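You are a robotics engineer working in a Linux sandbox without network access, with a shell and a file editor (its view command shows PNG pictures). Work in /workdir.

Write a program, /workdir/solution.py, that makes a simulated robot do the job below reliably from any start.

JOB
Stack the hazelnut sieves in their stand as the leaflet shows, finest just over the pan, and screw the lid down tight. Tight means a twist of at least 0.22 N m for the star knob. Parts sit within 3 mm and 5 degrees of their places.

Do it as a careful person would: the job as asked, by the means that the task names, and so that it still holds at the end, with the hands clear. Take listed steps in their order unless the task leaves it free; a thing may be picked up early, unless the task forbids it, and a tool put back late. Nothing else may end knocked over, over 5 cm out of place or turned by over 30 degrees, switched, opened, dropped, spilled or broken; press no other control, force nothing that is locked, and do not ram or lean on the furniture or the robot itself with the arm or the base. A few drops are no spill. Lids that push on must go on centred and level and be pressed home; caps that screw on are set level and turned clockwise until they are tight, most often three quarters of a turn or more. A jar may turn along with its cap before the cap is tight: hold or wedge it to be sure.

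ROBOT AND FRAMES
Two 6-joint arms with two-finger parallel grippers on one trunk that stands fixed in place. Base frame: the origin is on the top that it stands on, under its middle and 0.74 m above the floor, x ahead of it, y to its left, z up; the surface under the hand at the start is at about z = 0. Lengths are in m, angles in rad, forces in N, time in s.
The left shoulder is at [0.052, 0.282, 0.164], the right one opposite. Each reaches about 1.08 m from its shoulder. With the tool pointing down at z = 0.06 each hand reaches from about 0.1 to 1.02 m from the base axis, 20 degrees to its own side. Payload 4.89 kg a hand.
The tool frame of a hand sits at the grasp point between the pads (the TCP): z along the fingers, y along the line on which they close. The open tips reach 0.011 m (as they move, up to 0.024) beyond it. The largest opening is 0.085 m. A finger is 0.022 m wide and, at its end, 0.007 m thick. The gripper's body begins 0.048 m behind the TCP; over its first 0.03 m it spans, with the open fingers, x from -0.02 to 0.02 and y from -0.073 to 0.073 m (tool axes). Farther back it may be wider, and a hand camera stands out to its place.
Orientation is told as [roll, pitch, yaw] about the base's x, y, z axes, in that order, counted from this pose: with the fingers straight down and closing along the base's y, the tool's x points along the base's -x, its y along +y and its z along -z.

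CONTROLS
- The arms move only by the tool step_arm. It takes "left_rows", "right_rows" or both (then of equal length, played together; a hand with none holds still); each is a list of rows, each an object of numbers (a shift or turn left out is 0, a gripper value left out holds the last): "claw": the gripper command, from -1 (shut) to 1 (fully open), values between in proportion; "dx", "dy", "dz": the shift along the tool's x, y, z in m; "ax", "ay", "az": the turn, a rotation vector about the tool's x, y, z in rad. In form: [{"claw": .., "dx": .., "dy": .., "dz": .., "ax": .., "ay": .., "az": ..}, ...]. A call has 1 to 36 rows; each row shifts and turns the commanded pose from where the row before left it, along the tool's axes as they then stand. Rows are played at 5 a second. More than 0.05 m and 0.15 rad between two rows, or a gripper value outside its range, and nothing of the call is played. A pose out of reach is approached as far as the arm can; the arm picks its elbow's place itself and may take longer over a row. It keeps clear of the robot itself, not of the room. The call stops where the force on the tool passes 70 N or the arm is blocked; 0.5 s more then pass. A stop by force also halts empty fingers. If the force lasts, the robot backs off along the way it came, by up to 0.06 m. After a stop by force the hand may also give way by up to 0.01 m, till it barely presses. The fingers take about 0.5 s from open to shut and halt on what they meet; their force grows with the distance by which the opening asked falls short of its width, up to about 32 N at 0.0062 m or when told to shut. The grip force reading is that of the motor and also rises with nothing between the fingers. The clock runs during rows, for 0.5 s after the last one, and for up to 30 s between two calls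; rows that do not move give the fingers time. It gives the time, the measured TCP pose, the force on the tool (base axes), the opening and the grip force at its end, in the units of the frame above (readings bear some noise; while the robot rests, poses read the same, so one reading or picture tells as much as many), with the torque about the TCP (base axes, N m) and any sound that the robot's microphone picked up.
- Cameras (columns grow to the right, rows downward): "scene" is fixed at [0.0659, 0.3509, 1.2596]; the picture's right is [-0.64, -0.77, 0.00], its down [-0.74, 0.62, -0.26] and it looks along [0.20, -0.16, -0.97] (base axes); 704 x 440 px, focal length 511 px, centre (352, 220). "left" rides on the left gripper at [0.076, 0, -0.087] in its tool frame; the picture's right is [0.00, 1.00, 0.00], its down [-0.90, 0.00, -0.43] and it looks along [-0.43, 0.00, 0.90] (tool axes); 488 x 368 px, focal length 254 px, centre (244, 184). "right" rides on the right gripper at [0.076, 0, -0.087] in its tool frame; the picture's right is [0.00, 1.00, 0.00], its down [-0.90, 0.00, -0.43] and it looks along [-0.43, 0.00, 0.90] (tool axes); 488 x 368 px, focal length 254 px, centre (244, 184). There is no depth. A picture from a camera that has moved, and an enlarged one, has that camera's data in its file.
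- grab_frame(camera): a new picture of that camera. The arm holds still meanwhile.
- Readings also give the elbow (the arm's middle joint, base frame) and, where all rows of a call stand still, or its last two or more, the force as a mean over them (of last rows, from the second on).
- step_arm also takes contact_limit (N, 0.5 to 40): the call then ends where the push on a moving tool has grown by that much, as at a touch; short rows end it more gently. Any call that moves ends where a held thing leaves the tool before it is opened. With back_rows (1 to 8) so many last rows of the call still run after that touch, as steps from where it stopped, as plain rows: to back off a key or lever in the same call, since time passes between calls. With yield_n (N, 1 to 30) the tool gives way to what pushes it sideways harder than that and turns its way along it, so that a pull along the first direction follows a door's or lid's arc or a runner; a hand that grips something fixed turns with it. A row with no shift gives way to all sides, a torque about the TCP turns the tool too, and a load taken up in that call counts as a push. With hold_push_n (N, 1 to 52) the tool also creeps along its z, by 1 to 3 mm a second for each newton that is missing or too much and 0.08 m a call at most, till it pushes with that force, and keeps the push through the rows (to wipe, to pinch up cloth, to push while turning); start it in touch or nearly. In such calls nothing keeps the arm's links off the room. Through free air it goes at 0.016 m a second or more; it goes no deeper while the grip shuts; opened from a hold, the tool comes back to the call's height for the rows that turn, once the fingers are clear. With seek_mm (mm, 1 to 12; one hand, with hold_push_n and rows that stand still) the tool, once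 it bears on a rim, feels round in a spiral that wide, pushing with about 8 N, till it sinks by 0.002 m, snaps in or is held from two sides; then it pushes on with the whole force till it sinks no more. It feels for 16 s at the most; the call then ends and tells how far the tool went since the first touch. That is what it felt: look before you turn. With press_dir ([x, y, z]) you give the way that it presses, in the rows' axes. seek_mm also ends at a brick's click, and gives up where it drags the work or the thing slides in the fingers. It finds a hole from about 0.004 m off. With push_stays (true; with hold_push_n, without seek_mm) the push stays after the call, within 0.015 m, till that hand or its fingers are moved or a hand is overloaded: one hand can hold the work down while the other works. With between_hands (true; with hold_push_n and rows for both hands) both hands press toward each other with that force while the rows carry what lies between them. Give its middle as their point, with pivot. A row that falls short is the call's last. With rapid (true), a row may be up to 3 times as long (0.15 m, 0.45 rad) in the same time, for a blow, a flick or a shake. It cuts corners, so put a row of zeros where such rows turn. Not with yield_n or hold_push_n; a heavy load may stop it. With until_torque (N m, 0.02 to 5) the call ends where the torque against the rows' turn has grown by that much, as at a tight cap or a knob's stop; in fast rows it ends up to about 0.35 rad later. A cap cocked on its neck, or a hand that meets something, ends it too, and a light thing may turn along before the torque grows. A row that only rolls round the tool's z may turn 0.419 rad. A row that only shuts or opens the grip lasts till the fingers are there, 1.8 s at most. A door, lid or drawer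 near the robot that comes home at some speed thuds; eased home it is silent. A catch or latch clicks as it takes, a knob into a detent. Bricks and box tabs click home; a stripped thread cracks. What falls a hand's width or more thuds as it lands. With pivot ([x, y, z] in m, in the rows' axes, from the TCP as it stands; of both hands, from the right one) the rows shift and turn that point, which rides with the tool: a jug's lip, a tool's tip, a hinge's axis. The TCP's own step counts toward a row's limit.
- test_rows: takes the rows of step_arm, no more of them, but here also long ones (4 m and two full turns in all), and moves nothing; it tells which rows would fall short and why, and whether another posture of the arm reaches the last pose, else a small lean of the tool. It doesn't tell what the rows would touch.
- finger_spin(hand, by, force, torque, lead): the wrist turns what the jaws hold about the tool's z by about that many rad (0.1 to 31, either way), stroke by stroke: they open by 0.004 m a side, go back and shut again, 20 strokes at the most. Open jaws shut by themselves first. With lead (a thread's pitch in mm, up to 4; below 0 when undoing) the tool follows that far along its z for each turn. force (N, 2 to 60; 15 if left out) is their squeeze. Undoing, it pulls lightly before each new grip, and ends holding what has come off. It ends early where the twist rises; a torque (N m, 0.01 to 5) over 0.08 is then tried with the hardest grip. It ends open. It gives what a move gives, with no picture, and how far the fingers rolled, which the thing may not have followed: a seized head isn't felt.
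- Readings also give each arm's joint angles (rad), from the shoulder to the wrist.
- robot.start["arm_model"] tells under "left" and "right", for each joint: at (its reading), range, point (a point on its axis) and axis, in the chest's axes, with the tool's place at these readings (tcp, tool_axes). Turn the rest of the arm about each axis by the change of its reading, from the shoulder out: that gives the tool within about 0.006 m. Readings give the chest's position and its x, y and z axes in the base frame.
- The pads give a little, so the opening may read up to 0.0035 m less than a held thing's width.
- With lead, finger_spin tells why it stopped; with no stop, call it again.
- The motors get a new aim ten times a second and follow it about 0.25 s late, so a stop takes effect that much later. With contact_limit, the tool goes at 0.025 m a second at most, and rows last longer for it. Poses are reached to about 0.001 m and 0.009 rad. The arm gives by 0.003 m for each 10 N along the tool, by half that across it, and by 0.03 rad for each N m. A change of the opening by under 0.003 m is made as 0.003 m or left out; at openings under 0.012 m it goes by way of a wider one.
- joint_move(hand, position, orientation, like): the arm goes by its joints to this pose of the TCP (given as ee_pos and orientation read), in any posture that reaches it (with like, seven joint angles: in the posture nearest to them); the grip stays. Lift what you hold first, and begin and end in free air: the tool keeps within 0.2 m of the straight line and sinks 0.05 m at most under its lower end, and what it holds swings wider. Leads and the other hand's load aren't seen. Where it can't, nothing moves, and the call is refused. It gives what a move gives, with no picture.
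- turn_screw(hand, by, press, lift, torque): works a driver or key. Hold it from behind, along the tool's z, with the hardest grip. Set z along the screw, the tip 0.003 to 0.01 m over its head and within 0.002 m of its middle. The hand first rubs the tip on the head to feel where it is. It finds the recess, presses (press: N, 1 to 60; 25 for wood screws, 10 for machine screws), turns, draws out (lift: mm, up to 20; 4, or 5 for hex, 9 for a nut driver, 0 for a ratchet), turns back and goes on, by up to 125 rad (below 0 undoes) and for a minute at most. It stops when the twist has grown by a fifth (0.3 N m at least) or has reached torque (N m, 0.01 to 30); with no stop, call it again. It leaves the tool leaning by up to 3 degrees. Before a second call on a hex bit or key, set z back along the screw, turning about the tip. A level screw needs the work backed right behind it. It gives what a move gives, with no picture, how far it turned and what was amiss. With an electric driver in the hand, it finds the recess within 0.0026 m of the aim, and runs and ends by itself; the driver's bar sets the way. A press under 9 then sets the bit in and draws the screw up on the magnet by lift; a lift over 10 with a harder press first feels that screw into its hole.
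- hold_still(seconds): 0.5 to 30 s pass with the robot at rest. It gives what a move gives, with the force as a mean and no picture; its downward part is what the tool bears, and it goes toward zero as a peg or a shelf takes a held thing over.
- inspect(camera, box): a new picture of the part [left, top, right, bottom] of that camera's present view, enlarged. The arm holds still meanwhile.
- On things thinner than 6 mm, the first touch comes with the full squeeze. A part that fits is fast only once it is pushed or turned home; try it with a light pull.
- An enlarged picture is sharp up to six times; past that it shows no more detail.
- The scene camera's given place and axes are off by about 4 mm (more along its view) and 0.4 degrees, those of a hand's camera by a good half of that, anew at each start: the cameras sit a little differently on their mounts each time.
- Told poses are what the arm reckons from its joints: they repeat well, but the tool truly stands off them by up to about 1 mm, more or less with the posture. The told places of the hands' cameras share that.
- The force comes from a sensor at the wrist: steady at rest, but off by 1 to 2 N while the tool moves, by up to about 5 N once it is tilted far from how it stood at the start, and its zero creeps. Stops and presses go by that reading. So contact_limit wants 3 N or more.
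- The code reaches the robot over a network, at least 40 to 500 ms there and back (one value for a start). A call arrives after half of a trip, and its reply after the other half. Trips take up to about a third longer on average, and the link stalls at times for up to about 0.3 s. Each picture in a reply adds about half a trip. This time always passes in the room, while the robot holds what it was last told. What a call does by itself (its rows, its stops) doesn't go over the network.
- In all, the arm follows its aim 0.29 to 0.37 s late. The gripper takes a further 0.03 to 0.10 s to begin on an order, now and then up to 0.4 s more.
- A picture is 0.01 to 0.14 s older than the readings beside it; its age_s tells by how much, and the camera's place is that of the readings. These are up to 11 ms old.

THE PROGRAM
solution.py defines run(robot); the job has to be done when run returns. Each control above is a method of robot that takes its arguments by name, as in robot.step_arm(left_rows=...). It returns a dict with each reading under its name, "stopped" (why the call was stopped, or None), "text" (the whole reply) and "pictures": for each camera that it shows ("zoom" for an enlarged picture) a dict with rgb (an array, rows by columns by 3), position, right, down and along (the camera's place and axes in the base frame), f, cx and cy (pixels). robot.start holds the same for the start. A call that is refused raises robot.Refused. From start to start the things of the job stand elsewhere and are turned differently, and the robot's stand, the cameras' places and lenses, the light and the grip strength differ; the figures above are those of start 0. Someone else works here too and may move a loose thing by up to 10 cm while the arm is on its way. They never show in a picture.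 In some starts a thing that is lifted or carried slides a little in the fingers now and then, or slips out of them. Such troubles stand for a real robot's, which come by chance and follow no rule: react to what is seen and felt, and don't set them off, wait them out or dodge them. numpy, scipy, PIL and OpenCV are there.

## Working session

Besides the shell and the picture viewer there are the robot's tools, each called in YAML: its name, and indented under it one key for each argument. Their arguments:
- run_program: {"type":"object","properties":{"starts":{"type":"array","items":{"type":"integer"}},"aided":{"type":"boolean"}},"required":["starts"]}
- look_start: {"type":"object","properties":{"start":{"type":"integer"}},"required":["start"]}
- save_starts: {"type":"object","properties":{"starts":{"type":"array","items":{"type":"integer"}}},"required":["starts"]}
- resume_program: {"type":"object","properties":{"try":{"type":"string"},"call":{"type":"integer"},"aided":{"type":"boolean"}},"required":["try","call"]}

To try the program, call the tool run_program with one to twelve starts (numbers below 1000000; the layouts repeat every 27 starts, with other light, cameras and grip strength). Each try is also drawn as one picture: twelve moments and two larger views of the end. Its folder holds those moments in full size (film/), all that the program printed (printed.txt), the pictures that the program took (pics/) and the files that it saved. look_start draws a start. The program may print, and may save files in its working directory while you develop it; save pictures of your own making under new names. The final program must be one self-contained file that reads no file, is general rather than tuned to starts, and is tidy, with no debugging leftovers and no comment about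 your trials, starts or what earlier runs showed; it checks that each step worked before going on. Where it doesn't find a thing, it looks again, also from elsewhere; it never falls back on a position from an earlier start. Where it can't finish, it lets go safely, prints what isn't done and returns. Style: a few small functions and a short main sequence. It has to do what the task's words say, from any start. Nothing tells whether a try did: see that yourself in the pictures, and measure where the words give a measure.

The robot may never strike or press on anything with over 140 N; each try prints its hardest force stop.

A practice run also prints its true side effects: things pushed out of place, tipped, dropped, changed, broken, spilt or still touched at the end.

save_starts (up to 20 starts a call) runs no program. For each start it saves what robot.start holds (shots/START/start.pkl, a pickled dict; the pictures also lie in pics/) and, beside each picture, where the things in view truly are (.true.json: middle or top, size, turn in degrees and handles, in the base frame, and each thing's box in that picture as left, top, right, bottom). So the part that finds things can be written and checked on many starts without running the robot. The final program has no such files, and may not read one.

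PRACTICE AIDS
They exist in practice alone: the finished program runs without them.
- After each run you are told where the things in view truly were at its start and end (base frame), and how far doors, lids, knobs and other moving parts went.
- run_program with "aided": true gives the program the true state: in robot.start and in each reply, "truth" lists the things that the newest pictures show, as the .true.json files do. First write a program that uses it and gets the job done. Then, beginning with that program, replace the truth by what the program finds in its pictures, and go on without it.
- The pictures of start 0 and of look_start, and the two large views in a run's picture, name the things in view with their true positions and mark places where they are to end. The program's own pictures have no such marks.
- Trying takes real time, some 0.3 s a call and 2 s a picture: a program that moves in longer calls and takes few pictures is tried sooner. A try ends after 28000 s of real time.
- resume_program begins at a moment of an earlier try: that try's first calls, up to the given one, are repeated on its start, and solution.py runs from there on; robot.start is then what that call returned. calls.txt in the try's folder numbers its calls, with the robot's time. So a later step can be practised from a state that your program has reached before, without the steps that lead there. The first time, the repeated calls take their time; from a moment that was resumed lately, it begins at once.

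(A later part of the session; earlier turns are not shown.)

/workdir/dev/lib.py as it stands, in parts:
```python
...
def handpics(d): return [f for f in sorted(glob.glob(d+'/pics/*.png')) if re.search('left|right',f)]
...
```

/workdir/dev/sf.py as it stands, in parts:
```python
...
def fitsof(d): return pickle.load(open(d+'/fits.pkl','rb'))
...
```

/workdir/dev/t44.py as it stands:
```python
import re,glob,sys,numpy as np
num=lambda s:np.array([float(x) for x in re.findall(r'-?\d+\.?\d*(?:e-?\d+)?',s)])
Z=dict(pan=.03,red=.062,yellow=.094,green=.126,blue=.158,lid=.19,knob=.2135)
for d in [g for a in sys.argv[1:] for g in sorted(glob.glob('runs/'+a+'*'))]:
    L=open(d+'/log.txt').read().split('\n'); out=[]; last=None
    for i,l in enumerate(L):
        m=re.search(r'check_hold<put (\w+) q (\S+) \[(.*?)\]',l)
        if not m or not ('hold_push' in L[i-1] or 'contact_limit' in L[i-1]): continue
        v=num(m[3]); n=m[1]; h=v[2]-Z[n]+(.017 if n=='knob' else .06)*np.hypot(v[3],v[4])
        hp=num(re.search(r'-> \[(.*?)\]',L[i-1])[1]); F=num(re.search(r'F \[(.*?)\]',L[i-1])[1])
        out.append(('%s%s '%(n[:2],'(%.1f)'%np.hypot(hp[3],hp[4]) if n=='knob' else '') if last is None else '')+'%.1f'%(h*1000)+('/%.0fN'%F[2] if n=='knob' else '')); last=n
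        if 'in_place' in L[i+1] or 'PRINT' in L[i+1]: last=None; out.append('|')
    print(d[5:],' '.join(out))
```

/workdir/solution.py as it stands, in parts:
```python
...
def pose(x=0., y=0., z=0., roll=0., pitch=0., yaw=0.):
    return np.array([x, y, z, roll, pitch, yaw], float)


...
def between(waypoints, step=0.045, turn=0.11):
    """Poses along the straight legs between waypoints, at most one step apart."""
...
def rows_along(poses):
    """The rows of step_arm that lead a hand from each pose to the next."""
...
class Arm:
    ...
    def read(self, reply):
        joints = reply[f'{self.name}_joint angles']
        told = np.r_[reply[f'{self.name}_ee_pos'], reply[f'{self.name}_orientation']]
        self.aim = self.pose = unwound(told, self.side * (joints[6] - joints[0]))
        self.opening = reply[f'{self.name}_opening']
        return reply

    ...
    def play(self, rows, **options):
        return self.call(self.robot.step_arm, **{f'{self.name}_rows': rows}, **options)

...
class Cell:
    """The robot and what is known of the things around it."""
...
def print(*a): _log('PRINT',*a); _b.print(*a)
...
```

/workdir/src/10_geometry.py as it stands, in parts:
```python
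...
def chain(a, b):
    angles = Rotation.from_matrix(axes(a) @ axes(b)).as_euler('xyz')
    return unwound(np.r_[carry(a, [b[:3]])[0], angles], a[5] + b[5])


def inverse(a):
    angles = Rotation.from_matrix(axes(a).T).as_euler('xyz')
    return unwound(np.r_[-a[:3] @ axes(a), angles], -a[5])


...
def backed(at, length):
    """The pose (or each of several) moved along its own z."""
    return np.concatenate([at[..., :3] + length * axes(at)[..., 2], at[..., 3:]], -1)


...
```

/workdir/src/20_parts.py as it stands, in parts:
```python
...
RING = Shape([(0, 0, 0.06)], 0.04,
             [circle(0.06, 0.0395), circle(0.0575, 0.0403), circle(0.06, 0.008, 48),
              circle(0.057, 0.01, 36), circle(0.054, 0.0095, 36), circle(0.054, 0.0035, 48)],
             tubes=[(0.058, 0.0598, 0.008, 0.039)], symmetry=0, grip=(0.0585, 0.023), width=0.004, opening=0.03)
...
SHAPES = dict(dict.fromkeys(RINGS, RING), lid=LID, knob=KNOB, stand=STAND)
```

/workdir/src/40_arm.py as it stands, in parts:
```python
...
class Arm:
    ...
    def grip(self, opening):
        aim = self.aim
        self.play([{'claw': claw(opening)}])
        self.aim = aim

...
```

```bash
cd /workdir && for s in 200 202 207; do echo "=== $s"; grep -n "calib" runs/046_start$s/log.txt; grep -n -B22 -A6 "does not go down" runs/046_start$s/log.txt | cut -c1-230; done
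```

```text
=== 200
2:  42.7 calib left [-0.0018 -0.0015  0.0038 -0.0017  0.0001  0.0024] [ 0.3803 -0.0311  0.001 ]
3:  79.3 calib right [-0.0016  0.0027  0.0015 -0.0018  0.0027 -0.0052] [ 0.3807 -0.0314 -0.0053]
75- 249.7   fit#51 check_hold<put blue q 0.81 [ 0.3805 -0.0318  0.1914  0.0065 -0.0007 -0.009 ] d [ 1.3  1.2 -0.3  0.8 -2.1 -0. ] op 0.0032
76- 253.4     right {'contact_limit': 4} -> [ 0.4206 -0.0731  0.2056  0.007  -0.005   0.775 ] op 0.0032 F [ 0.2  0.1 -1.3]   
77- 256.9     right {'contact_limit': 3} -> [ 0.4215 -0.0735  0.1937  0.     -0.002   0.782 ] op 0.0032 F [ 0.2 -0.1 -0.3] stopped in row 14 (right hand): the force on the tool change  
78- 256.9   fit#52 check_hold<put blue q 0.81 [ 0.3813 -0.0321  0.1568 -0.0014 -0.0014 -0.002 ] d [ 1.3  0.6 -0.  -0.   0.   0. ] op 0.0032
79- 259.7   fit#53 near_seat<do_step blue q 0.90 [ 0.3813 -0.0325  0.1567 -0.0074 -0.0002 -0.0053] d [ 0.6 -1.  -1.3 -7.4 -0.2  0. ] op 0.0300
80- 266.3 approach left [0.48   0.17   0.044  0.     0.     0.2618]
81- 266.3   fit#54 identify<identify lid q 0.90 [0.483  0.1699 0.     0.     0.     0.3033] d [ 3.  -0.1  0.   0.   0.  41.5] op 0.0500
82- 266.3 identified lid [0.483  0.1699 0.     0.     0.     0.3033] tilt 0.00 0.2 s
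83- 268.4 approach left [0.483  0.1699 0.044  0.     0.     0.3033]
84- 272.1     left {'contact_limit': 8} -> [ 0.4836  0.1699  0.044   0.002  -0.004   0.304 ] op 0.0500 F [0.  0.4 0.5]   
85- 272.1   fit#55 take<fetch lid q 0.89 [0.483  0.1696 0.     0.     0.     0.3033] d [ 0.  -0.3  0.   0.   0.   0. ] op 0.0500
86- 273.5   fit#56 check_hold<take lid q 0.89 [ 0.4833  0.1686 -0.0003 -0.0015  0.0002  0.3031] d [ 0.4 -1.3 -0.3 -1.5  0.2 -0.2] op 0.0248
87- 275.3   fit#57 check_hold<fetch lid q 0.86 [ 0.4831  0.169   0.0689 -0.0009 -0.0004  0.3037] d [ 0.6 -0.9 -0.  -0.9 -0.4  0.5] op 0.0248
88- 279.3 approach left [ 0.3805 -0.0301  0.2342  0.0029 -0.0036  0.0012]
89- 280.2   fit#58 check_hold<put lid q 0.89 [ 0.3805 -0.031   0.2257 -0.0013  0.0004  0.0011] d [ 0.1 -1.   0.4 -2.3 -1.6 -0.2] op 0.0248
90- 284.1     left {'contact_limit': 4} -> [ 0.3811 -0.0301  0.2453  0.003  -0.002   0.002 ] op 0.0248 F [-0.2  0.1 -1.1]   
91- 286.2     left {'contact_limit': 3} -> [ 0.3813 -0.0301  0.2418  0.003  -0.002   0.002 ] op 0.0248 F [-0.1  0.1 -1.1] stopped in row 7 (left hand): the force on the tool changed   
92- 286.2   fit#59 check_hold<put lid q 0.79 [ 0.3809 -0.031   0.1974  0.0003 -0.0021  0.0009] d [ 0.2 -0.9  0.1 -0.7 -4.1 -0.4] op 0.0248
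93- 287.7   fit#60 check_hold<put lid q 0.90 [ 0.3798 -0.0315  0.2246 -0.0007  0.0018  0.0021] d [ 0.3 -1.  -0.1 -1.7 -0.2  0.8] op 0.0248
94- 291.5     left {'contact_limit': 4} -> [ 0.3805 -0.0297  0.2459  0.003  -0.002   0.002 ] op 0.0248 F [ 0.   0.6 -1.5]   
95- 293.6     left {'contact_limit': 3} -> [ 0.3806 -0.0299  0.242   0.003  -0.002   0.002 ] op 0.0248 F [ 0.2  0.6 -1.4] stopped in row 7 (left hand): the force on the tool changed   
96- 293.6   fit#61 check_hold<put lid q 0.82 [ 0.3802 -0.0308  0.1975  0.0005  0.0007  0.0003] d [ 0.2 -0.9 -0.1 -0.5 -1.3 -0.9] op 0.0248
97: 293.6 PRINT Trouble at step 6: it does not go down on its seat.
98- 297.4     left {'contact_limit': 20} -> [ 0.3805 -0.0307  0.2996  0.003  -0.002   0.002 ] op 0.0248 F [-0.2  0.3 -2.4]   
99- 304.2 approach left [ 0.4645  0.235   0.034  -0.      0.      0.    ]
100- 309.0     left {'contact_limit': 4} -> [ 0.4656  0.2347  0.0459  0.003  -0.002   0.002 ] op 0.0248 F [ 0.   0.1 -1.2]   
101- 310.4     left {'contact_limit': 3} -> [ 0.4658  0.2348  0.0441  0.003  -0.002   0.002 ] op 0.0248 F [-0.2  0.4 -1.5] stopped in row 4 (left hand): the force on the tool changed   
102- 322.5 approach left [ 0.3807 -0.0314  0.244   0.      0.     -3.1469]
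103- 322.5   fit#62 near_seat<take_stock lid q 0.50 [ 0.3807 -0.033   0.1875 -0.0011 -0.     -0.026 ] d [  0.5  -1.9  -2.5  -1.1  -0.  -27. ] op 0.0505
--
112- 351.9 identified lid [ 0.4933  0.2889  0.      0.      0.     -0.0052] tilt 0.00 1.3 s
113- 355.3 approach left [ 0.4933  0.2889  0.044   0.      0.     -0.0052]
114- 358.7     left {'contact_limit': 8} -> [ 0.4931  0.2897  0.0587  0.005  -0.001  -0.004 ] op 0.0505 F [0.3 0.4 1.9] stopped in row 14 (left hand): the force on the tool changed  
115- 358.7 PRINT Trouble at step 6: the left arm did not arrive: stopped in row 14 (left hand): the force on the tool changed by as much as was asked; the commanded pose now lies on the row's line, as far along as the tool got.
116- 376.0 parts True {'lid': [[0.5, 0.318, 0.0]], 'knob': [[0.376, -0.31, 0.0], [0.488, -0.33, 0.0]]}
117- 382.8 approach left [0.5    0.318  0.044  0.     0.     0.5236]
118- 382.8   fit#73 identify<identify lid q 0.89 [ 0.503   0.3189 -0.      0.      0.     -0.0076] d [ 3.   0.9 -0.   0.   0.  -7.6] op 0.0505
119- 382.8 identified lid [ 0.503   0.3189 -0.      0.      0.     -0.0076] tilt 0.00 0.2 s
120- 384.8 approach left [0.503  0.3189 0.044  0.     0.     0.516 ]
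121- 388.3     left {'contact_limit': 8} -> [ 0.5032  0.3183  0.0439 -0.001   0.002   0.517 ] op 0.0505 F [0.1 0.4 0.6]   
122- 388.3   fit#74 take<fetch lid q 0.88 [ 0.5029  0.3188 -0.      0.      0.     -0.0076] d [-0.1 -0.1  0.   0.   0.   0. ] op 0.0505
123- 390.3   fit#75 check_hold<take lid q 0.89 [ 0.5038  0.3174  0.0001 -0.0022 -0.0012 -0.0091] d [ 0.9 -1.5  0.1 -2.2 -1.2 -1.5] op 0.0245
124- 392.1   fit#76 check_hold<fetch lid q 0.79 [ 0.503   0.3173  0.0693 -0.0007  0.0003 -0.0079] d [ 1.1 -1.8 -0.4  0.3 -1.4 -0.3] op 0.0245
125- 400.9 approach left [ 0.381  -0.0321  0.2344  0.0004  0.0014 -2.6157]
126- 401.8   fit#77 check_hold<put lid q 0.90 [ 0.3814 -0.0328  0.2252  0.0034  0.0107 -3.1389] d [ 0.7 -0.1 -0.4  1.4  6.1  1.7] op 0.0245
127- 405.7     left {'contact_limit': 4} -> [ 0.3795 -0.0299  0.2461 -0.007  -0.003  -2.616 ] op 0.0245 F [ 0.5  0.2 -1.3]   
128- 407.7     left {'contact_limit': 3} -> [ 0.3794 -0.0302  0.2415 -0.009  -0.003  -2.616 ] op 0.0245 F [-0.8  0.  -1.3] stopped in row 7 (left hand): the force on the tool changed   
129- 407.7   fit#78 check_hold<put lid q 0.78 [ 0.3798 -0.0307  0.1976 -0.0067  0.0058 -3.1366] d [ 0.5 -0.  -0.  -0.4 12.9  3.9] op 0.0245
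130- 409.5   fit#79 check_hold<put lid q 0.87 [ 0.3798 -0.0309  0.2243 -0.0022  0.0049 -3.1509] d [ 0.6  0.3 -0.8 -9.2 17.  -1.2] op 0.0245
131- 413.5     left {'contact_limit': 4} -> [ 0.3804 -0.0297  0.2464 -0.002  -0.023  -2.616 ] op 0.0245 F [-0.4  0.3 -1.8]   
132- 415.7     left {'contact_limit': 3} -> [ 0.38   -0.0297  0.2417 -0.002  -0.023  -2.616 ] op 0.0245 F [-0.1  0.2 -1.5] stopped in row 8 (left hand): the force on the tool changed   
133- 415.7   fit#80 check_hold<put lid q 0.79 [ 0.3805 -0.0302  0.1978 -0.0059  0.006  -3.1349] d [  1.2   0.7  -0.  -15.7  27.    5.8] op 0.0245
134: 415.7 PRINT Trouble at step 6: it does not go down on its seat.
135- 419.6     left {'contact_limit': 20} -> [ 0.3797 -0.0298  0.3009 -0.002  -0.023  -2.616 ] op 0.0245 F [-0.1  0.1 -2.1]   
136- 428.5 approach left [ 0.4647  0.2327  0.0354  0.      0.     -0.5236]
137- 433.1     left {'contact_limit': 4} -> [ 0.4667  0.2324  0.0485 -0.002  -0.003  -0.529 ] op 0.0245 F [ 0.   0.3 -1.5]   
138- 435.3     left {'contact_limit': 3} -> [ 0.467   0.2323  0.0443  0.     -0.005  -0.529 ] op 0.0245 F [-0.2 -0.2 -1.5] stopped in row 8 (left hand): the force on the tool changed   
139- 448.2 approach right [ 0.3807 -0.0314  0.244   0.      0.      3.1363]
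140- 448.2   fit#81 near_seat<take_stock lid q 0.46 [ 0.3817 -0.0335  0.1874  0.0008  0.0001 -0.0205] d [  0.9  -2.1  -2.6   0.8   0.1 -15.2] op 0.0505
=== 202
2:  48.6 calib left [ 0.0019  0.0021  0.0024  0.0001 -0.001   0.0001] [0.3297 0.0205 0.0006]
3:  88.7 calib right [ 0.0001 -0.0038  0.0013 -0.0044  0.0011 -0.0006] [ 0.3296  0.0204 -0.0003]
52- 218.2     left {'contact_limit': 4} -> [ 0.2723  0.0032  0.141  -0.002  -0.004  -1.311 ] op 0.0040 F [ 0.2  0.2 -1.1]   
53- 221.9     left {'contact_limit': 3} -> [ 0.2722  0.0031  0.13    0.     -0.004  -1.311 ] op 0.0040 F [ 0.2 -0.6  0.4] stopped in row 15 (left hand): the force on the tool changed  
54- 221.9   fit#38 check_hold<put yellow q 0.86 [ 0.3293  0.0196  0.0933  0.0034 -0.0013 -1.838 ] d [0.  1.4 1.  0.2 0.3 0. ] op 0.0040
55- 225.4   fit#39 near_seat<do_step yellow q 0.91 [ 0.3295  0.0193  0.0928 -0.0001 -0.      0.0006] d [-0.2 -1.2 -1.2 -0.1 -0.  -0. ] op 0.0300
56- 231.4 approach left [ 0.1934  0.0234  0.036   0.      0.     -0.7854]
57- 231.4   fit#40 identify<identify green q 0.92 [ 0.1441 -0.0235  0.      0.      0.      0.    ] d [-7.9 -5.5  0.   0.   0.   0. ] op 0.0300
58- 231.4 identified green [ 0.1441 -0.0235  0.      0.      0.      0.    ] tilt 0.00 0.2 s
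59- 234.9 approach left [ 0.1855  0.0179  0.036   0.      0.     -0.7854]
60- 238.6     left {'contact_limit': 8} -> [ 0.1856  0.0181  0.0361  0.      0.     -0.78  ] op 0.0300 F [0.7 0.  0.3]   
61- 238.6   fit#41 take<fetch green q 0.82 [ 0.1438 -0.0231  0.      0.      0.      0.    ] d [-0.3  0.3  0.   0.   0.   0. ] op 0.0300
62- 240.5   fit#42 check_hold<take green q 0.87 [ 0.1457 -0.0232 -0.001  -0.0045 -0.0046  0.    ] d [ 1.6  0.2 -1.  -4.5 -4.6  0. ] op 0.0040
63- 242.8   fit#43 check_hold<fetch green q 0.88 [ 0.1455 -0.0233  0.068  -0.0043 -0.0074  0.    ] d [ 1.6 -0.2 -0.6 -7.1 -7.4  0. ] op 0.0040
64- 248.1 approach left [ 0.3874  0.0215  0.1628 -0.0002  0.0083 -1.5738]
65- 248.1   fit#44 check_hold<put green q 0.87 [ 0.3299  0.0214  0.2622 -0.0004  0.0039 -0.785 ] d [ 0.5 -0.1 -1.7 -3.3 -3.1 -0. ] op 0.0040
66- 250.4   fit#45 check_hold<put green q 0.85 [ 0.3297  0.0204  0.1604 -0.0008  0.0033 -0.784 ] d [ 0.6 -0.2 -0.8 -4.4 -4.5 -0. ] op 0.0040
67- 254.9     left {'contact_limit': 4} -> [ 0.3885  0.0205  0.1744 -0.003   0.006  -1.573 ] op 0.0040 F [ 0.5  0.1 -1.1]   
68- 257.3     left {'contact_limit': 3} -> [ 0.3884  0.0205  0.1701 -0.003   0.007  -1.573 ] op 0.0040 F [-0.2  0.1 -0.1] stopped in row 8 (left hand): the force on the tool changed   
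69- 257.3   fit#46 check_hold<put green q 0.78 [ 0.3311  0.0205  0.1326 -0.0007  0.0025 -0.784 ] d [ 1.6 -0.2 -0.5 -5.  -5.9 -0. ] op 0.0040
70- 259.2   fit#47 check_hold<put green q 0.80 [ 0.3283  0.0206  0.1593  0.0009 -0.0008 -0.784 ] d [ 0.4 -0.1 -1.5 -4.8 -3.6 -0. ] op 0.0040
71- 263.6     left {'contact_limit': 4} -> [ 0.3878  0.021   0.175   0.002   0.004  -1.573 ] op 0.0040 F [ 0.3 -0.2 -1.4]   
72- 266.0     left {'contact_limit': 3} -> [ 0.3884  0.0207  0.17    0.      0.005  -1.573 ] op 0.0040 F [ 0.2 -0.4  0.4] stopped in row 8 (left hand): the force on the tool changed   
73- 266.0   fit#48 check_hold<put green q 0.78 [ 0.3302  0.0207  0.132   0.0012 -0.0006 -0.784 ] d [ 0.6 -0.2 -0.9 -3.8 -5.5 -0. ] op 0.0040
74: 266.0 PRINT Trouble at step 4: it does not go down on its seat.
75- 273.0     left {'contact_limit': 20} -> [ 0.3881  0.0205  0.3001  0.002   0.004  -1.573 ] op 0.0040 F [ 0.3  0.3 -1.9]   
76- 279.2 approach left [ 0.3648  0.3805  0.0338  0.      0.     -0.5236]
77- 284.1     left {'contact_limit': 4} -> [ 0.3654  0.3803  0.046   0.     -0.005  -0.525 ] op 0.0040 F [ 0.8  0.4 -1. ]   
78- 287.3     left {'contact_limit': 3} -> [ 0.3654  0.3805  0.0363 -0.002  -0.005  -0.525 ] op 0.0040 F [ 0.3 -0.6  0.3] stopped in row 12 (left hand): the force on the tool changed  
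79- 297.5 approach left [ 0.2731  0.0053  0.172   0.      0.     -1.3093]
80- 297.5   fit#49 near_seat<take_stock green q 0.41 [ 0.3297  0.0207  0.126   0.     -0.0009  0.0006] d [ 0.   0.2  0.   0.  -0.9  0. ] op 0.0300
=== 207
2:  43.2 calib left [-0.0015  0.0014  0.0014  0.0032 -0.0039 -0.0064] [ 0.3303  0.0194 -0.001 ]
3:  80.7 calib right [-0.0011  0.0014  0.0017 -0.0052  0.0002 -0.0002] [ 0.3296  0.0202 -0.0012]
16- 111.3     right {'contact_limit': 3} -> [ 0.2736  0.0347  0.069  -0.007  -0.005   1.309 ] op 0.0029 F [ 0.7  0.6 -1.8] stopped in row 10 (right hand): the force on the tool change  
17- 114.9     right {'hold_push_n': 6, 'press_dir': [0.0, 0.01, 1.0], 'yield_n': 1.5} -> [ 0.2735  0.0348  0.0656 -0.009  -0.005   1.309 ] op 0.0029 F [1.3 0.3 4.9]   
18- 114.9   fit#20 check_hold<put pan q 0.79 [ 0.3305  0.0201  0.0295 -0.0021  0.004   0.5239] d [ 0.6 -0.1 -1.1  2.1 12.5 -0.1] op 0.0029
19- 118.6   fit#21 near_seat<do_step pan q 0.84 [ 0.3302  0.0202  0.0293 -0.0003  0.0003 -0.0012] d [ 0.5  0.  -0.7 -0.3  0.3  0. ] op 0.0301
20- 125.0 approach right [ 0.5493 -0.0607  0.036   0.      0.      0.5236]
21- 125.0   fit#22 identify<identify red q 0.85 [ 0.5218 -0.0047  0.      0.      0.      0.    ] d [1.8 5.3 0.  0.  0.  0. ] op 0.0301
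22- 125.0 identified red [ 0.5218 -0.0047  0.      0.      0.      0.    ] tilt 0.00 0.2 s
23- 128.1 approach right [ 0.5511 -0.0553  0.036   0.      0.      0.5236]
24- 131.7     right {'contact_limit': 8} -> [ 0.5509 -0.056   0.0345 -0.002  -0.002   0.515 ] op 0.0301 F [ 0.3 -0.5  0.2]   
25- 131.7   fit#23 take<fetch red q 0.69 [ 0.5218 -0.0041  0.      0.      0.      0.    ] d [-0.1  0.6  0.   0.   0.   0. ] op 0.0301
26- 133.1   fit#24 check_hold<take red q 0.75 [ 0.5235 -0.0045 -0.0006 -0.0001  0.      0.    ] d [ 1.6  0.2 -0.6 -0.1  0.   0. ] op 0.0048
27- 134.9   fit#25 check_hold<fetch red q 0.78 [ 0.5235 -0.0048  0.0682 -0.0064 -0.0029 -0.001 ] d [ 1.4  0.1 -0.8 -2.9 -0.9  0. ] op 0.0048
28- 139.6 approach right [ 0.3882  0.0182  0.0973  0.003  -0.0027  1.562 ]
29- 139.6   fit#26 check_hold<put red q 0.75 [ 0.3292  0.02    0.2618 -0.0006  0.002   1.043 ] d [ 0.1  1.9 -1.9 -4.  -2.3 -0. ] op 0.0048
30- 141.8   fit#27 check_hold<put red q 0.78 [ 0.3297  0.019   0.0966 -0.0054 -0.0008  1.041 ] d [ 0.1  1.5 -1.4 -8.8 -5.   0. ] op 0.0048
31- 145.7     right {'contact_limit': 4} -> [ 0.3892  0.0178  0.1092  0.012  -0.003   1.566 ] op 0.0048 F [-0.1 -0.3 -1.1]   
32- 148.3     right {'contact_limit': 3} -> [ 0.3882  0.0182  0.1014  0.014  -0.004   1.564 ] op 0.0048 F [-0.5  0.9 -1.5] stopped in row 10 (right hand): the force on the tool change  
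33- 148.3   fit#28 check_hold<put red q 0.86 [0.3297 0.02   0.0657 0.0099 0.0099 1.0481] d [ 1.   1.2 -1.3 -3.3  4.8  0.1] op 0.0048
34- 149.9   fit#29 check_hold<put red q 0.76 [ 0.3299  0.0201  0.0968 -0.0116  0.0011  1.039 ] d [ 0.1  1.1 -1.5 -8.2  3.1 -0. ] op 0.0048
35- 153.7     right {'contact_limit': 4} -> [ 0.3886  0.0181  0.1099  0.005  -0.003   1.566 ] op 0.0048 F [ 0.  -0.4 -1.3]   
36- 156.5     right {'contact_limit': 3} -> [ 0.389   0.0187  0.1026  0.005  -0.003   1.566 ] op 0.0048 F [ 0.  -0.2 -1.5] stopped in row 11 (right hand): the force on the tool change  
37- 156.5   fit#30 check_hold<put red q 0.76 [0.3298 0.0207 0.066  0.004  0.0015 1.05  ] d [ 0.1  1.5 -1.7 -0.9 -0.1 -0. ] op 0.0048
38: 156.5 PRINT Trouble at step 2: it does not go down on its seat.
39- 166.3     right {'contact_limit': 20} -> [ 0.3896  0.0167  0.2787  0.005  -0.004   1.565 ] op 0.0048 F [-0.2  0.3 -1.5]   
40- 167.8     right {'contact_limit': 20} -> [ 0.3896  0.0168  0.2977  0.007  -0.004   1.566 ] op 0.0048 F [ 0.4 -0.1 -1.9]   
41- 175.0 approach right [ 0.3664 -0.273   0.0329 -0.      0.     -0.    ]
42- 179.7     right {'contact_limit': 4} -> [ 0.3652 -0.2729  0.0422  0.002   0.     -0.004 ] op 0.0048 F [ 0.5 -0.1 -1.1]   
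43- 182.0     right {'contact_limit': 3} -> [ 0.3655 -0.273   0.0371  0.004   0.     -0.004 ] op 0.0048 F [ 0.5 -0.1 -0.4] stopped in row 8 (right hand): the force on the tool changed  
44- 191.5 approach right [0.2711 0.0203 0.108  0.     0.     1.5696]
```

```bash
cd /workdir && sed -i "s/'in_place' in L\[i+1\]/'near_seat' in L[i+1]/" dev/t44.py && python3 dev/t44.py 046; cat runs/046_start200/printed.txt
```

```text
046_start200 pa -0.5 | re 0.2 | ye -1.3 | gr -0.1 | bl -1.1 | li 7.5 7.6 | li 8.1 8.3 | li 0.4 | kn(0.0) 0.4/1N | kn(0.0) 0.4/0N |
046_start201 pa -0.8 | re 1.6 | ye -0.4 | gr -0.4 | bl -0.7 | li -0.5 | kn(0.4) -2.2/1N | kn(0.0) -0.1/2N |
046_start202 pa -1.2 | re 6.7 -1.4 | ye -0.5 | gr 6.8 6.1 | gr 0.3 | bl 0.1 | li -0.1 | kn(0.0) 0.3/0N | kn(0.4) 0.6/1N |
046_start203 pa -0.6 | re -0.3 | ye 0.0 | gr 0.4 | bl 0.2 | li 0.8 | kn(0.0) 1.1/1N | kn(0.2) 0.5/1N |
046_start204 pa -0.8 | re -0.3 | ye 0.2 | gr -0.3 | bl 0.2 | li -0.0 | kn(0.0) 0.5/1N | kn(0.0) 0.2/2N |
046_start205 pa -0.6 | re -0.5 | ye -0.3 | gr -0.7 | bl -0.7 | li -0.0 | kn(0.0) -0.6/-0N | kn(0.2) -0.0/1N |
046_start206 pa -1.0 | re 4.9 -1.6 | ye 0.2 | gr 1.4 | bl -1.0 | li -0.3 | kn(0.0) 0.6/1N | kn(0.0) 0.3/1N |
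046_start207 pa -0.2 | re 4.5 4.3 | re -0.6 | ye -0.1 | gr 1.9 | bl 2.4 | li 0.4 | kn(0.2) -3.5/1N 0.4/0N |
046_start208 pa -0.9 | re -0.4 | ye -0.3 | gr -1.0 | bl -0.3 | li 0.2 | kn(0.0) 0.2/1N | kn(0.2) 1.0/7N |
046_start209 pa 0.0 | re -0.1 | ye -0.4 | gr -0.2 | bl -0.4 | li 0.0 | kn(0.6) 1.9/2N | kn(0.0) 1.0/1N |
046_start210 pa -0.4 | re -0.3 | ye 0.7 | gr 1.3 | bl 1.1 | li 0.7 | kn(0.0) 0.9/1N | kn(0.2) 0.4/0N |
046_start211 pa -0.7 | re -0.9 | ye 5.2 0.2 | gr -0.4 | bl -0.8 | li -0.0 | kn(0.4) -0.7/2N | kn(0.0) 0.3/1N |
Trouble at step 6: it does not go down on its seat.
Trouble at step 6: the left arm did not arrive: stopped in row 14 (left hand): the force on the tool changed by as much as was asked; the commanded pose now lies on the row's line, as far along as the tool got.
Trouble at step 6: it does not go down on its seat.
The sieves are stacked and the lid is tight.
```

```bash
cd /workdir && ls dev | tr '\n' ' '; echo; cat dev/sf.py; cat dev/main_pan2.py | head -40; ls shots | head -3; cat shots/$(ls shots | head -1)/pics/*scene.true.json | head -30; ls runs/046_start200; head -30 runs/046_start200/calls.txt
```

```text
arm0.py b.sh ba.pkl ba.py ba2.py cases.pkl cells.pkl col.py ed.py kin.py lay.py layouts.json lib.py log.py m0.png m1.png m2.png main_cycle.py main_dims.py main_drop.py main_fall.py main_kick.py main_pan.py main_pan2.py main_seek.py main_test.py mm.py mont.py o.png o1.png o2.png prof.pkl r_a.py r_lib.py r_touch.py sf.py t.py t1.py t10.py t11.py t12.py t13.py t14.py t15.py t16.py t17.py t18.py t19.py t2.py t20.py t21.py t22.py t23.py t24.py t25.py t26.py t27.py t28.py t29.py t3.py t30.py t31.py t32.py t4.py t40.py t41.py t42.py t43.py t44.py t45.py t46.py t47.py t48.py t49.py t5.py t6.py t7.py t8.py t9.py u.py x0.py x1.py 
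# show fits: python3 dev/sf.py RUN n1 n2 ...   (picture numbers of the log)
exec(open('dev/lib.py').read())
import pickle
def fitsof(d): return pickle.load(open(d+'/fits.pkl','rb'))
def picof(d,F):
    c=load(handpics(d)[F['n']]); P=Picture(c,F['hand'],F['opening'],F['mount']); P.rgb=c['rgb']; return P
if __name__=='__main__' and sys.argv[0].endswith('sf.py'):
    d=glob.glob('runs/'+sys.argv[1]+'*')[0]; FS={F['n']:F for F in fitsof(d)}; ims=[]
    for a in sys.argv[2:]:
        n=int(a.strip('cr'))
        if n not in FS: ims.append(load(handpics(d)[n])['rgb']); continue
        F=FS[n]; P=picof(d,F); P.rgb=(255*(P.rgb/255.)**.7).astype(np.uint8)
        im=np.ascontiguousarray(draw(P,F['name'],F['found'],z=4 if 'c' in a else 2,crop='c' in a,edges=np.zeros((2,3)) if a[-1]=='r' and 'c' not in a else None)); cv2.putText(im,f"{n} q{F['q']:.2f}",(4,24),0,.8,(255,255,0),2); ims.append(im)
    k=len(ims); cols=min(k,4 if k!=6 else 3); mont(ims,'dev/o.png',cols,min(640,1800//cols),min(480,1400//cols))
import warnings; warnings.simplefilter('ignore')
_f=open('log.txt','w')
def P(*a): print(*a,file=_f,flush=True)
np.set_printoptions(precision=4,suppress=True,linewidth=200)
def state(r):
    t={x['name'].replace('sieve','').strip():x for x in r['truth']}
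    return [*t['pan']['centre'],t['pan']['yaw'],t['pan']['tilt']] if 'pan' in t else [np.nan]*5
def run(robot):
    rng=np.random.default_rng(int(abs(robot.start['pictures']['scene']['position'][0])*1e6))
    cell=Cell(robot); search(cell)
    for arm in cell.arms: measure_stand(cell,arm)
    for _ in range(3):
        try: arm=fetch(cell,'pan'); break
        except Trouble: recover(cell); search(cell)
    seat=chain(arm.stand,pose(z=PLATE_TOP))
    options=[(0.,chain(seat+pose(yaw=yaw),inverse(arm.held))) for yaw in YAWS]
    _,hand=cell.approach([arm],options,lambda hand:raised(hand,.234),.03,cell.stand)
    seat=chain(hand,arm.held); check_hold(arm)
    arm.go(chain(seat+pose(z=GAP),inverse(arm.held))); check_hold(arm)
    last={}; rd=arm.read
    def read(r): last['r']=r; return rd(r)
    arm.read=read
    P('S',arm.stand.tolist(),seat.tolist(),arm.held.tolist())
    def hand(psi,err,up): return chain(seat+pose(z=up,yaw=psi)+err,inverse(arm.held))
    for i in range(CYCLES):
        psi=rng.uniform(-.3,.3); err=pose(*rng.normal(0,SIG,2)); push,seek=WAYS[rng.integers(len(WAYS))]
        arm.move(hand(psi,err,.013),step=.005); b=state(last['r']); p0=chain(arm.pose,arm.held)
        st=arm.move(hand(psi,err,-.004),step=.001,contact_limit=3); p=chain(arm.pose,arm.held); t0=last['r']['time']
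        r=arm.play([{'dz':0.}]*8,hold_push_n=push,**({'seek_mm':seek} if seek else {'yield_n':1.5})); q=chain(arm.pose,arm.held); c=state(r)
        arm.grip(.03); d=state(last['r'])
        P('C',i,push,seek,'touch',np.round((p-seat)[:3]*1000,1),'after',np.round((q-seat)[:5]*1000,1),'%.0fs'%(r['time']-t0),'F',np.round(r[arm.name+'_contact_force'],1),c,d,(r['stopped'] or '')[30:70])
        if d[4]>1 or abs(d[2]-.05)>.0015: P('BAD'); break
        arm.move(hand(psi,pose(),0)); arm.grip(0); arm.go(hand(psi,pose(),GAP),step=.005); arm.gripped=arm.held; check_hold(arm)
0
1
10
{"time_s": 0.0, "things": [{"name": "sieve pan", "centre": [0.574, -0.33, 0.02], "size": [0.121, 0.121, 0.04], "yaw": -96.0, "tilt": 0, "foot_top_z": [0.0, 0.04], "box": [405, 22, 450, 67]}, {"name": "red sieve", "centre": [0.582, -0.018, 0.02], "size": [0.121, 0.121, 0.04], "yaw": -130.0, "tilt": 0, "foot_top_z": [0.0, 0.04], "box": [314, 85, 359, 131]}, {"name": "yellow sieve", "centre": [0.373, 0.525, 0.02], "size": [0.121, 0.121, 0.04], "yaw": 171.0, "tilt": 0, "foot_top_z": [0.0, 0.04], "box": [187, 278, 229, 326]}, {"name": "green sieve", "centre": [0.236, -0.158, 0.02], "size": [0.121, 0.121, 0.04], "yaw": -18.0, "tilt": 0, "foot_top_z": [0.0, 0.04], "box": [440, 148, 489, 196]}, {"name": "blue sieve", "centre": [0.201, 0.294, 0.02], "size": [0.121, 0.121, 0.04], "yaw": -142.0, "tilt": 0, "foot_top_z": [0.0, 0.04], "box": [310, 269, 342, 318]}, {"name": "sieve lid", "centre": [0.501, 0.282, 0.019], "size": [0.184, 0.12, 0.038], "yaw": -92.0, "tilt": 0, "foot_top_z": [0.0, 0.038], "box": [231, 177, 297, 226]}, {"name": "star knob", "centre": [0.289, -0.374, 0.01], "size": [0.034, 0.034, 0.02], "yaw": 140.0, "tilt": 0, "foot_top_z": [0.0, 0.02], "box": [503, 103, 516, 117]}, {"name": "star knob",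 "centre": [0.441, -0.333, 0.01], "size": [0.034, 0.034, 0.02], "yaw": 149.0, "tilt": 0, "foot_top_z": [0.0, 0.02], "box": [453, 73, 466, 86]}, {"name": "leaflet", "centre": [0.703, 0.456, 0.133], "size": [0.42, 0.193, 0.265], "yaw": -92.0, "tilt": 0, "foot_top_z": [0.0, 0.265], "box": [17, 117, 252, 263]}]}calls.txt
film
film.png
fits.pkl
log.txt
pics
printed.txt
solution.py
1 0.1 s test_rows
2 2.0 s step_arm
3 2.1 s grab_frame
4 2.4 s test_rows
5 4.3 s step_arm
6 4.4 s grab_frame
7 4.7 s test_rows
8 6.6 s step_arm
9 6.7 s grab_frame
10 7.0 s test_rows
11 8.9 s step_arm
12 9.0 s test_rows
13 11.1 s step_arm
14 11.2 s grab_frame
15 11.5 s test_rows
16 13.5 s step_arm
17 18.2 s test_rows
18 20.0 s step_arm
19 20.1 s test_rows
20 22.6 s step_arm
21 22.7 s grab_frame
22 24.5 s test_rows
23 28.2 s step_arm
24 28.2 s grab_frame
25 30.5 s test_rows
26 37.0 s step_arm
27 37.1 s grab_frame
28 38.6 s test_rows
29 42.7 s step_arm
30 42.8 s grab_frame
```

```bash
cd /workdir && cat > dev/main_miss.py <<'EOF'

import warnings; warnings.simplefilter('ignore')
_f=open('log.txt','w')
def P(*a): print(*a,file=_f,flush=True)
np.set_printoptions(precision=2,suppress=True,linewidth=200)
def run(robot):
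    cell=Cell(robot); arm=cell.arms[0]; cmd=arm.pose.copy()
    def to(goal,step,tag,**o):
        nonlocal cmd
        ps=between([cmd,goal],step); r=arm.play(rows_along(ps),**o); cmd=goal.copy()
        P('%-8s %6.1f'%(tag,r['time']),(arm.pose-cmd)*1000); return r
    r=to(pose(.38,.1,.3,yaw=-1),.045,'go'); P(r['text'])
    for k in range(4):
        r=arm.play([{'dz':0.}]); P('still    %6.1f'%r['time'],(arm.pose-cmd)*1000)
    for k in range(3):
        r=arm.read(robot.hold_still(seconds=2)); P('hold     %6.1f'%r['time'],(arm.pose-cmd)*1000)
    for k in range(6): to(cmd+pose(z=-.004),.001,'down',contact_limit=3)
    for k in range(6): to(cmd+pose(z=-.004),.001,'downfree')
    for k in range(6): to(cmd+pose(x=.0005),.001,'x+')
    for k in range(6): to(cmd+pose(x=-.0005),.001,'x-')
    for k in range(6): to(cmd+pose(y=.0002),.001,'y+')
    for k in range(6): to(cmd+pose(z=-.001),.001,'down1',contact_limit=3)
    for k in range(6): to(cmd+pose(z=.03*(-1)**k),.045,'updown')
    for k in range(6): to(cmd+pose(z=-.02),.003,'down20',contact_limit=4)
EOF
cat src/*.py dev/main_miss.py > solution.py
```

```text
(no output)
```

run_program:
  starts: [1]
  aided: true

```text
start 1: the program ran to its end; ended at 86 s after 56 calls; force stops 0; side effects: none; picture: runs/047_start1/film.png
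truly, at the start (base frame, m): sieve pan middle [0.386, -0.251, 0.02], turned 176.0 degrees; red sieve middle [0.587, -0.186, 0.02], turned -32.0 degrees; yellow sieve middle [0.476, 0.435, 0.02], turned 87.0 degrees; green sieve middle [0.124, -0.149, 0.02], turned -24.0 degrees; blue sieve middle [0.275, 0.253, 0.02], turned 127.0 degrees; sieve lid middle [0.468, 0.205, 0.019], turned -86.0 degrees; star knob middle [0.35, -0.477, 0.01], turned 150.0 degrees; star knob middle [0.219, -0.006, 0.01], turned 22.0 degrees; leaflet middle [0.7, 0.217, 0.133], turned -93.0 degrees
truly, at the end (base frame, m): sieve pan middle [0.386, -0.251, 0.02], turned 176.0 degrees; red sieve middle [0.587, -0.186, 0.02], turned -32.0 degrees; yellow sieve middle [0.476, 0.435, 0.02], turned 87.0 degrees; green sieve middle [0.124, -0.149, 0.02], turned -24.0 degrees; blue sieve middle [0.275, 0.253, 0.02], turned 127.0 degrees; sieve lid middle [0.468, 0.205, 0.019], turned -86.0 degrees; star knob middle [0.35, -0.477, 0.01], turned 150.0 degrees; star knob middle [0.219, -0.006, 0.01], turned 22.0 degrees; leaflet middle [0.7, 0.217, 0.133], turned -93.0 degrees
```

```bash
cd /workdir && cat runs/047*/log.txt
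```

```text
go          2.8 [ 0.1 -0.3  0.1  0.   2.   0. ]
time: 2.8
left_ee_pos: [0.3801, 0.0997, 0.3001]
left_orientation: [0.0, 0.002, -1.0]
left_contact_force: [0.2, -0.2, 0.1]
left_ft_torque: [0.03, 0.04, 0.0]
left_opening: 0.0853
left_gripper_force: 0.1
left_joint angles: [0.485, -0.134, 0.0, 1.813, 1.679, 1.571, -0.515]
left_elbow: [0.007, 0.4401, 0.585]
right_ee_pos: [0.4842, -0.2836, 0.4351]
right_orientation: [0.0, 0.0, 0.0]
right_contact_force: [-0.1, 0.3, -0.1]
right_ft_torque: [-0.04, -0.01, -0.02]
right_opening: 0.0853
right_gripper_force: 0.0
right_joint angles: [0.005, -0.133, 0.0, 1.466, 1.333, 1.571, 0.005]
right_elbow: [0.0038, -0.4129, 0.5851]
left joints allow a turn about the tool's z of: [2.443, -3.491]
chest position: [-0.0, -0.0001, 0.1639]
chest axes: [[1.0, 0.0, 0.0], [0.0, 1.0, 0.0], [0.0, 0.0, 1.0]]
still       3.9 [ 0.1 -0.3  0.2 -2.   2.   0. ]
still       5.0 [ 0.1 -0.3  0.2 -2.   2.   0. ]
still       6.1 [ 0.1 -0.3  0.2 -2.   2.   0. ]
still       7.2 [ 0.1 -0.3  0.2 -2.   2.   0. ]
hold        9.9 [ 0.1 -0.3  0.2 -2.   2.   0. ]
hold       12.6 [ 0.1 -0.3  0.2 -2.   2.   0. ]
hold       15.3 [ 0.1 -0.3  0.2 -2.   2.   0. ]
down       17.2 [ 0.  -0.3 -0.2 -2.   2.   0. ]
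down       19.1 [ 0.  -0.5 -0.5 -2.   2.   0. ]
down       21.0 [-0.1 -0.6 -0.5 -2.   2.   0. ]
down       22.9 [-0.1 -0.5 -0.4 -2.   2.   0. ]
down       24.8 [-0.1 -0.6 -0.3 -2.   2.   0. ]
down       26.6 [ 0.  -0.4 -0.4 -2.   2.   0. ]
downfree   28.5 [-0.3 -0.5 -0.7 -2.   2.   0. ]
downfree   30.4 [-0.1 -0.6 -0.2 -2.   2.   0. ]
downfree   32.3 [ 0.2 -0.6  0.  -2.   2.   0. ]
downfree   34.2 [-0.2  0.  -0.2 -2.   2.   0. ]
downfree   36.1 [-0.4  0.1 -0.5 -2.   2.   0. ]
downfree   38.0 [-0.2  0.1 -0.4 -2.   2.   0. ]
x+         39.1 [-0.7  0.1 -0.5 -2.   2.   0. ]
x+         40.2 [-0.1  0.1 -0.3 -2.   2.   0. ]
x+         41.3 [-0.6  0.1 -0.3 -2.   2.   0. ]
x+         42.4 [-0.2  0.3 -0.4 -2.   2.   0. ]
x+         43.5 [-0.6 -0.7 -0.4 -2.   2.   0. ]
x+         44.6 [-0.1 -0.4 -0.4 -2.   2.   0. ]
x-         45.7 [ 0.4 -0.4 -0.4 -2.   2.   0. ]
x-         46.8 [ 0.  -0.6 -0.4 -2.   2.   0. ]
x-         47.8 [ 0.5 -0.6 -0.4 -2.   2.   0. ]
x-         48.9 [ 0.   0.1 -0.5 -2.   2.   0. ]
x-         50.0 [ 0.5  0.1 -0.5 -2.   2.   0. ]
x-         51.1 [-0.1  0.  -0.5 -2.   2.   0. ]
y+         52.2 [-0.1 -0.2 -0.5 -2.   2.   0. ]
y+         53.3 [-0.1 -0.4 -0.5 -2.   2.   0. ]
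y+         54.4 [-0.1  0.2 -0.3 -2.   2.   0. ]
y+         55.5 [-0.1 -0.2 -0.4 -2.   2.   0. ]
y+         56.6 [-0.1 -0.4 -0.4 -2.   2.   0. ]
y+         57.7 [-0.3  0.2 -0.6 -2.   2.   0. ]
down1      59.0 [-0.4  0.3 -0.5 -2.   2.   0. ]
down1      60.3 [-0.3  0.3 -0.7 -2.   2.   0. ]
down1      61.6 [-0.5  0.2 -0.5 -2.   2.   0. ]
down1      62.9 [-0.5  0.2 -0.5 -2.   2.   0. ]
down1      64.1 [-0.5  0.2 -0.6 -2.   2.   0. ]
down1      65.4 [-0.3 -0.1 -0.7 -2.   2.   0. ]
updown     66.5 [-0.2 -0.  -0.6  0.   2.   0. ]
updown     67.6 [-0.4  0.1 -0.1 -2.   4.   0. ]
updown     68.7 [-0.2  0.2 -0.6  0.   2.   0. ]
updown     69.8 [-0.3  0.2 -0.6 -2.   4.   0. ]
updown     70.9 [-0.2  0.1 -0.5  0.   2.   0. ]
updown     72.0 [-0.4  0.1 -0.6 -2.   4.   0. ]
down20     74.3 [-0.3 -0.1 -0.8 -2.   2.   0. ]
down20     76.6 [-0.1 -0.2 -1.1 -2.   2.   0. ]
down20     78.9 [-0.3 -0.1 -1.5 -2.   2.   0. ]
down20     81.2 [-0.5 -0.2 -1.6 -2.   2.   0. ]
down20     83.5 [-0.4 -0.3 -2.  -2.   2.   0. ]
down20     85.7 [-0.1 -0.5 -2.1 -2.   2.   0. ]
```

```bash
cd /workdir && cat > dev/t50.py <<'EOF'
exec(open('dev/sf.py').read().split("if __name__")[0])
num=lambda s:np.array([float(x) for x in re.findall(r'-?\d+\.?\d*(?:e-?\d+)?',s)])
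for d in [g for a in sys.argv[1:] for g in sorted(glob.glob('runs/'+a+'*'))]:
    FS=fitsof(d); hp=handpics(d); out={'left':[],'right':[]}
    for F in FS:
        if F['who'].startswith('check_hold<fetch') or (F['who'].startswith('check_hold<put') and 0):
            arm='left' if 'left' in hp[F['n']] else 'right'
            h=chain(inverse(F['hand']),F['found']); sh=SHAPES[F['name']]
            p=backed(h,sh.grip[1])[:3]
            if sh is RING: y=p[1]-np.sign(p[1])*np.sqrt(.05875**2-min(p[0]**2,1e-4)); s='+' if p[1]>0 else '-'
            else: y=p[1]; s=''
            out[arm].append('%s%s %.1f'%(F['name'][:2],s,y*1000))
    for a in out: print(d[5:],'%-5s'%a,' | '.join(out[a]))
EOF
python3 dev/t50.py 046
```

```text
046_start200 left  ye+ -0.3 | li -1.0 | li -1.3 | li 0.6
046_start200 right pa- 0.4 | re- 0.2 | gr- 0.1 | bl+ -0.6 | kn 0.2 | kn 0.0
046_start201 left  ye- -0.1 | gr- -0.7 | bl+ -1.5 | li 1.0
046_start201 right pa- -0.3 | re- 0.4 | kn -0.5 | kn -0.9
046_start202 left  ye+ 0.2 | gr- 1.0 | gr+ 0.0 | bl+ -0.2 | li 0.8
046_start202 right pa- 0.3 | re+ 0.1 | kn 0.8 | kn -0.7
046_start203 left  ye+ -1.3 | bl+ 0.1 | li 0.1
046_start203 right pa- 0.6 | re- 0.8 | gr- 0.3 | kn 0.3 | kn 0.2
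046_start204 left  ye+ -1.0 | bl- -0.2 | li -0.2 | kn -0.7
046_start204 right pa- -0.6 | re- -0.5 | gr- -0.2 | kn -0.6
046_start205 left  ye+ 0.3 | bl- 0.3 | li 0.4
046_start205 right pa- 0.2 | re- 0.3 | gr- 1.0 | kn 0.8 | kn 0.8
046_start206 left  ye+ 0.7 | ye+ 0.6 | bl- 0.7 | li 1.1 | kn 0.6
046_start206 right pa- 1.2 | re+ 0.7 | gr+ 0.2 | kn 0.3
046_start207 left  ye+ -1.1 | gr- 0.1 | bl+ -0.3 | li -0.7
046_start207 right pa- 0.6 | re+ -0.2 | re- -0.2 | kn 0.6 | kn 0.2
046_start208 left  ye+ -0.6 | bl- 0.7 | li 0.7
046_start208 right pa- 0.7 | re- 1.0 | gr- 0.7 | kn 0.5 | kn 0.5
046_start209 left  ye+ -0.2 | bl+ -0.4 | li 0.5
046_start209 right pa+ -0.1 | re+ 0.1 | gr- 1.0 | kn 0.4 | kn 0.4
046_start210 left  ye+ -1.1 | gr- 0.1 | bl- -0.2 | li -1.0
046_start210 right pa- -0.6 | re- -0.8 | kn -1.3 | kn -1.2
046_start211 left  ye+ 0.1 | gr- -0.1 | bl+ -0.6 | li -0.3 | kn -0.8 | kn -0.1
046_start211 right pa- 0.3 | re+ -0.4 | re+ -0.5
```

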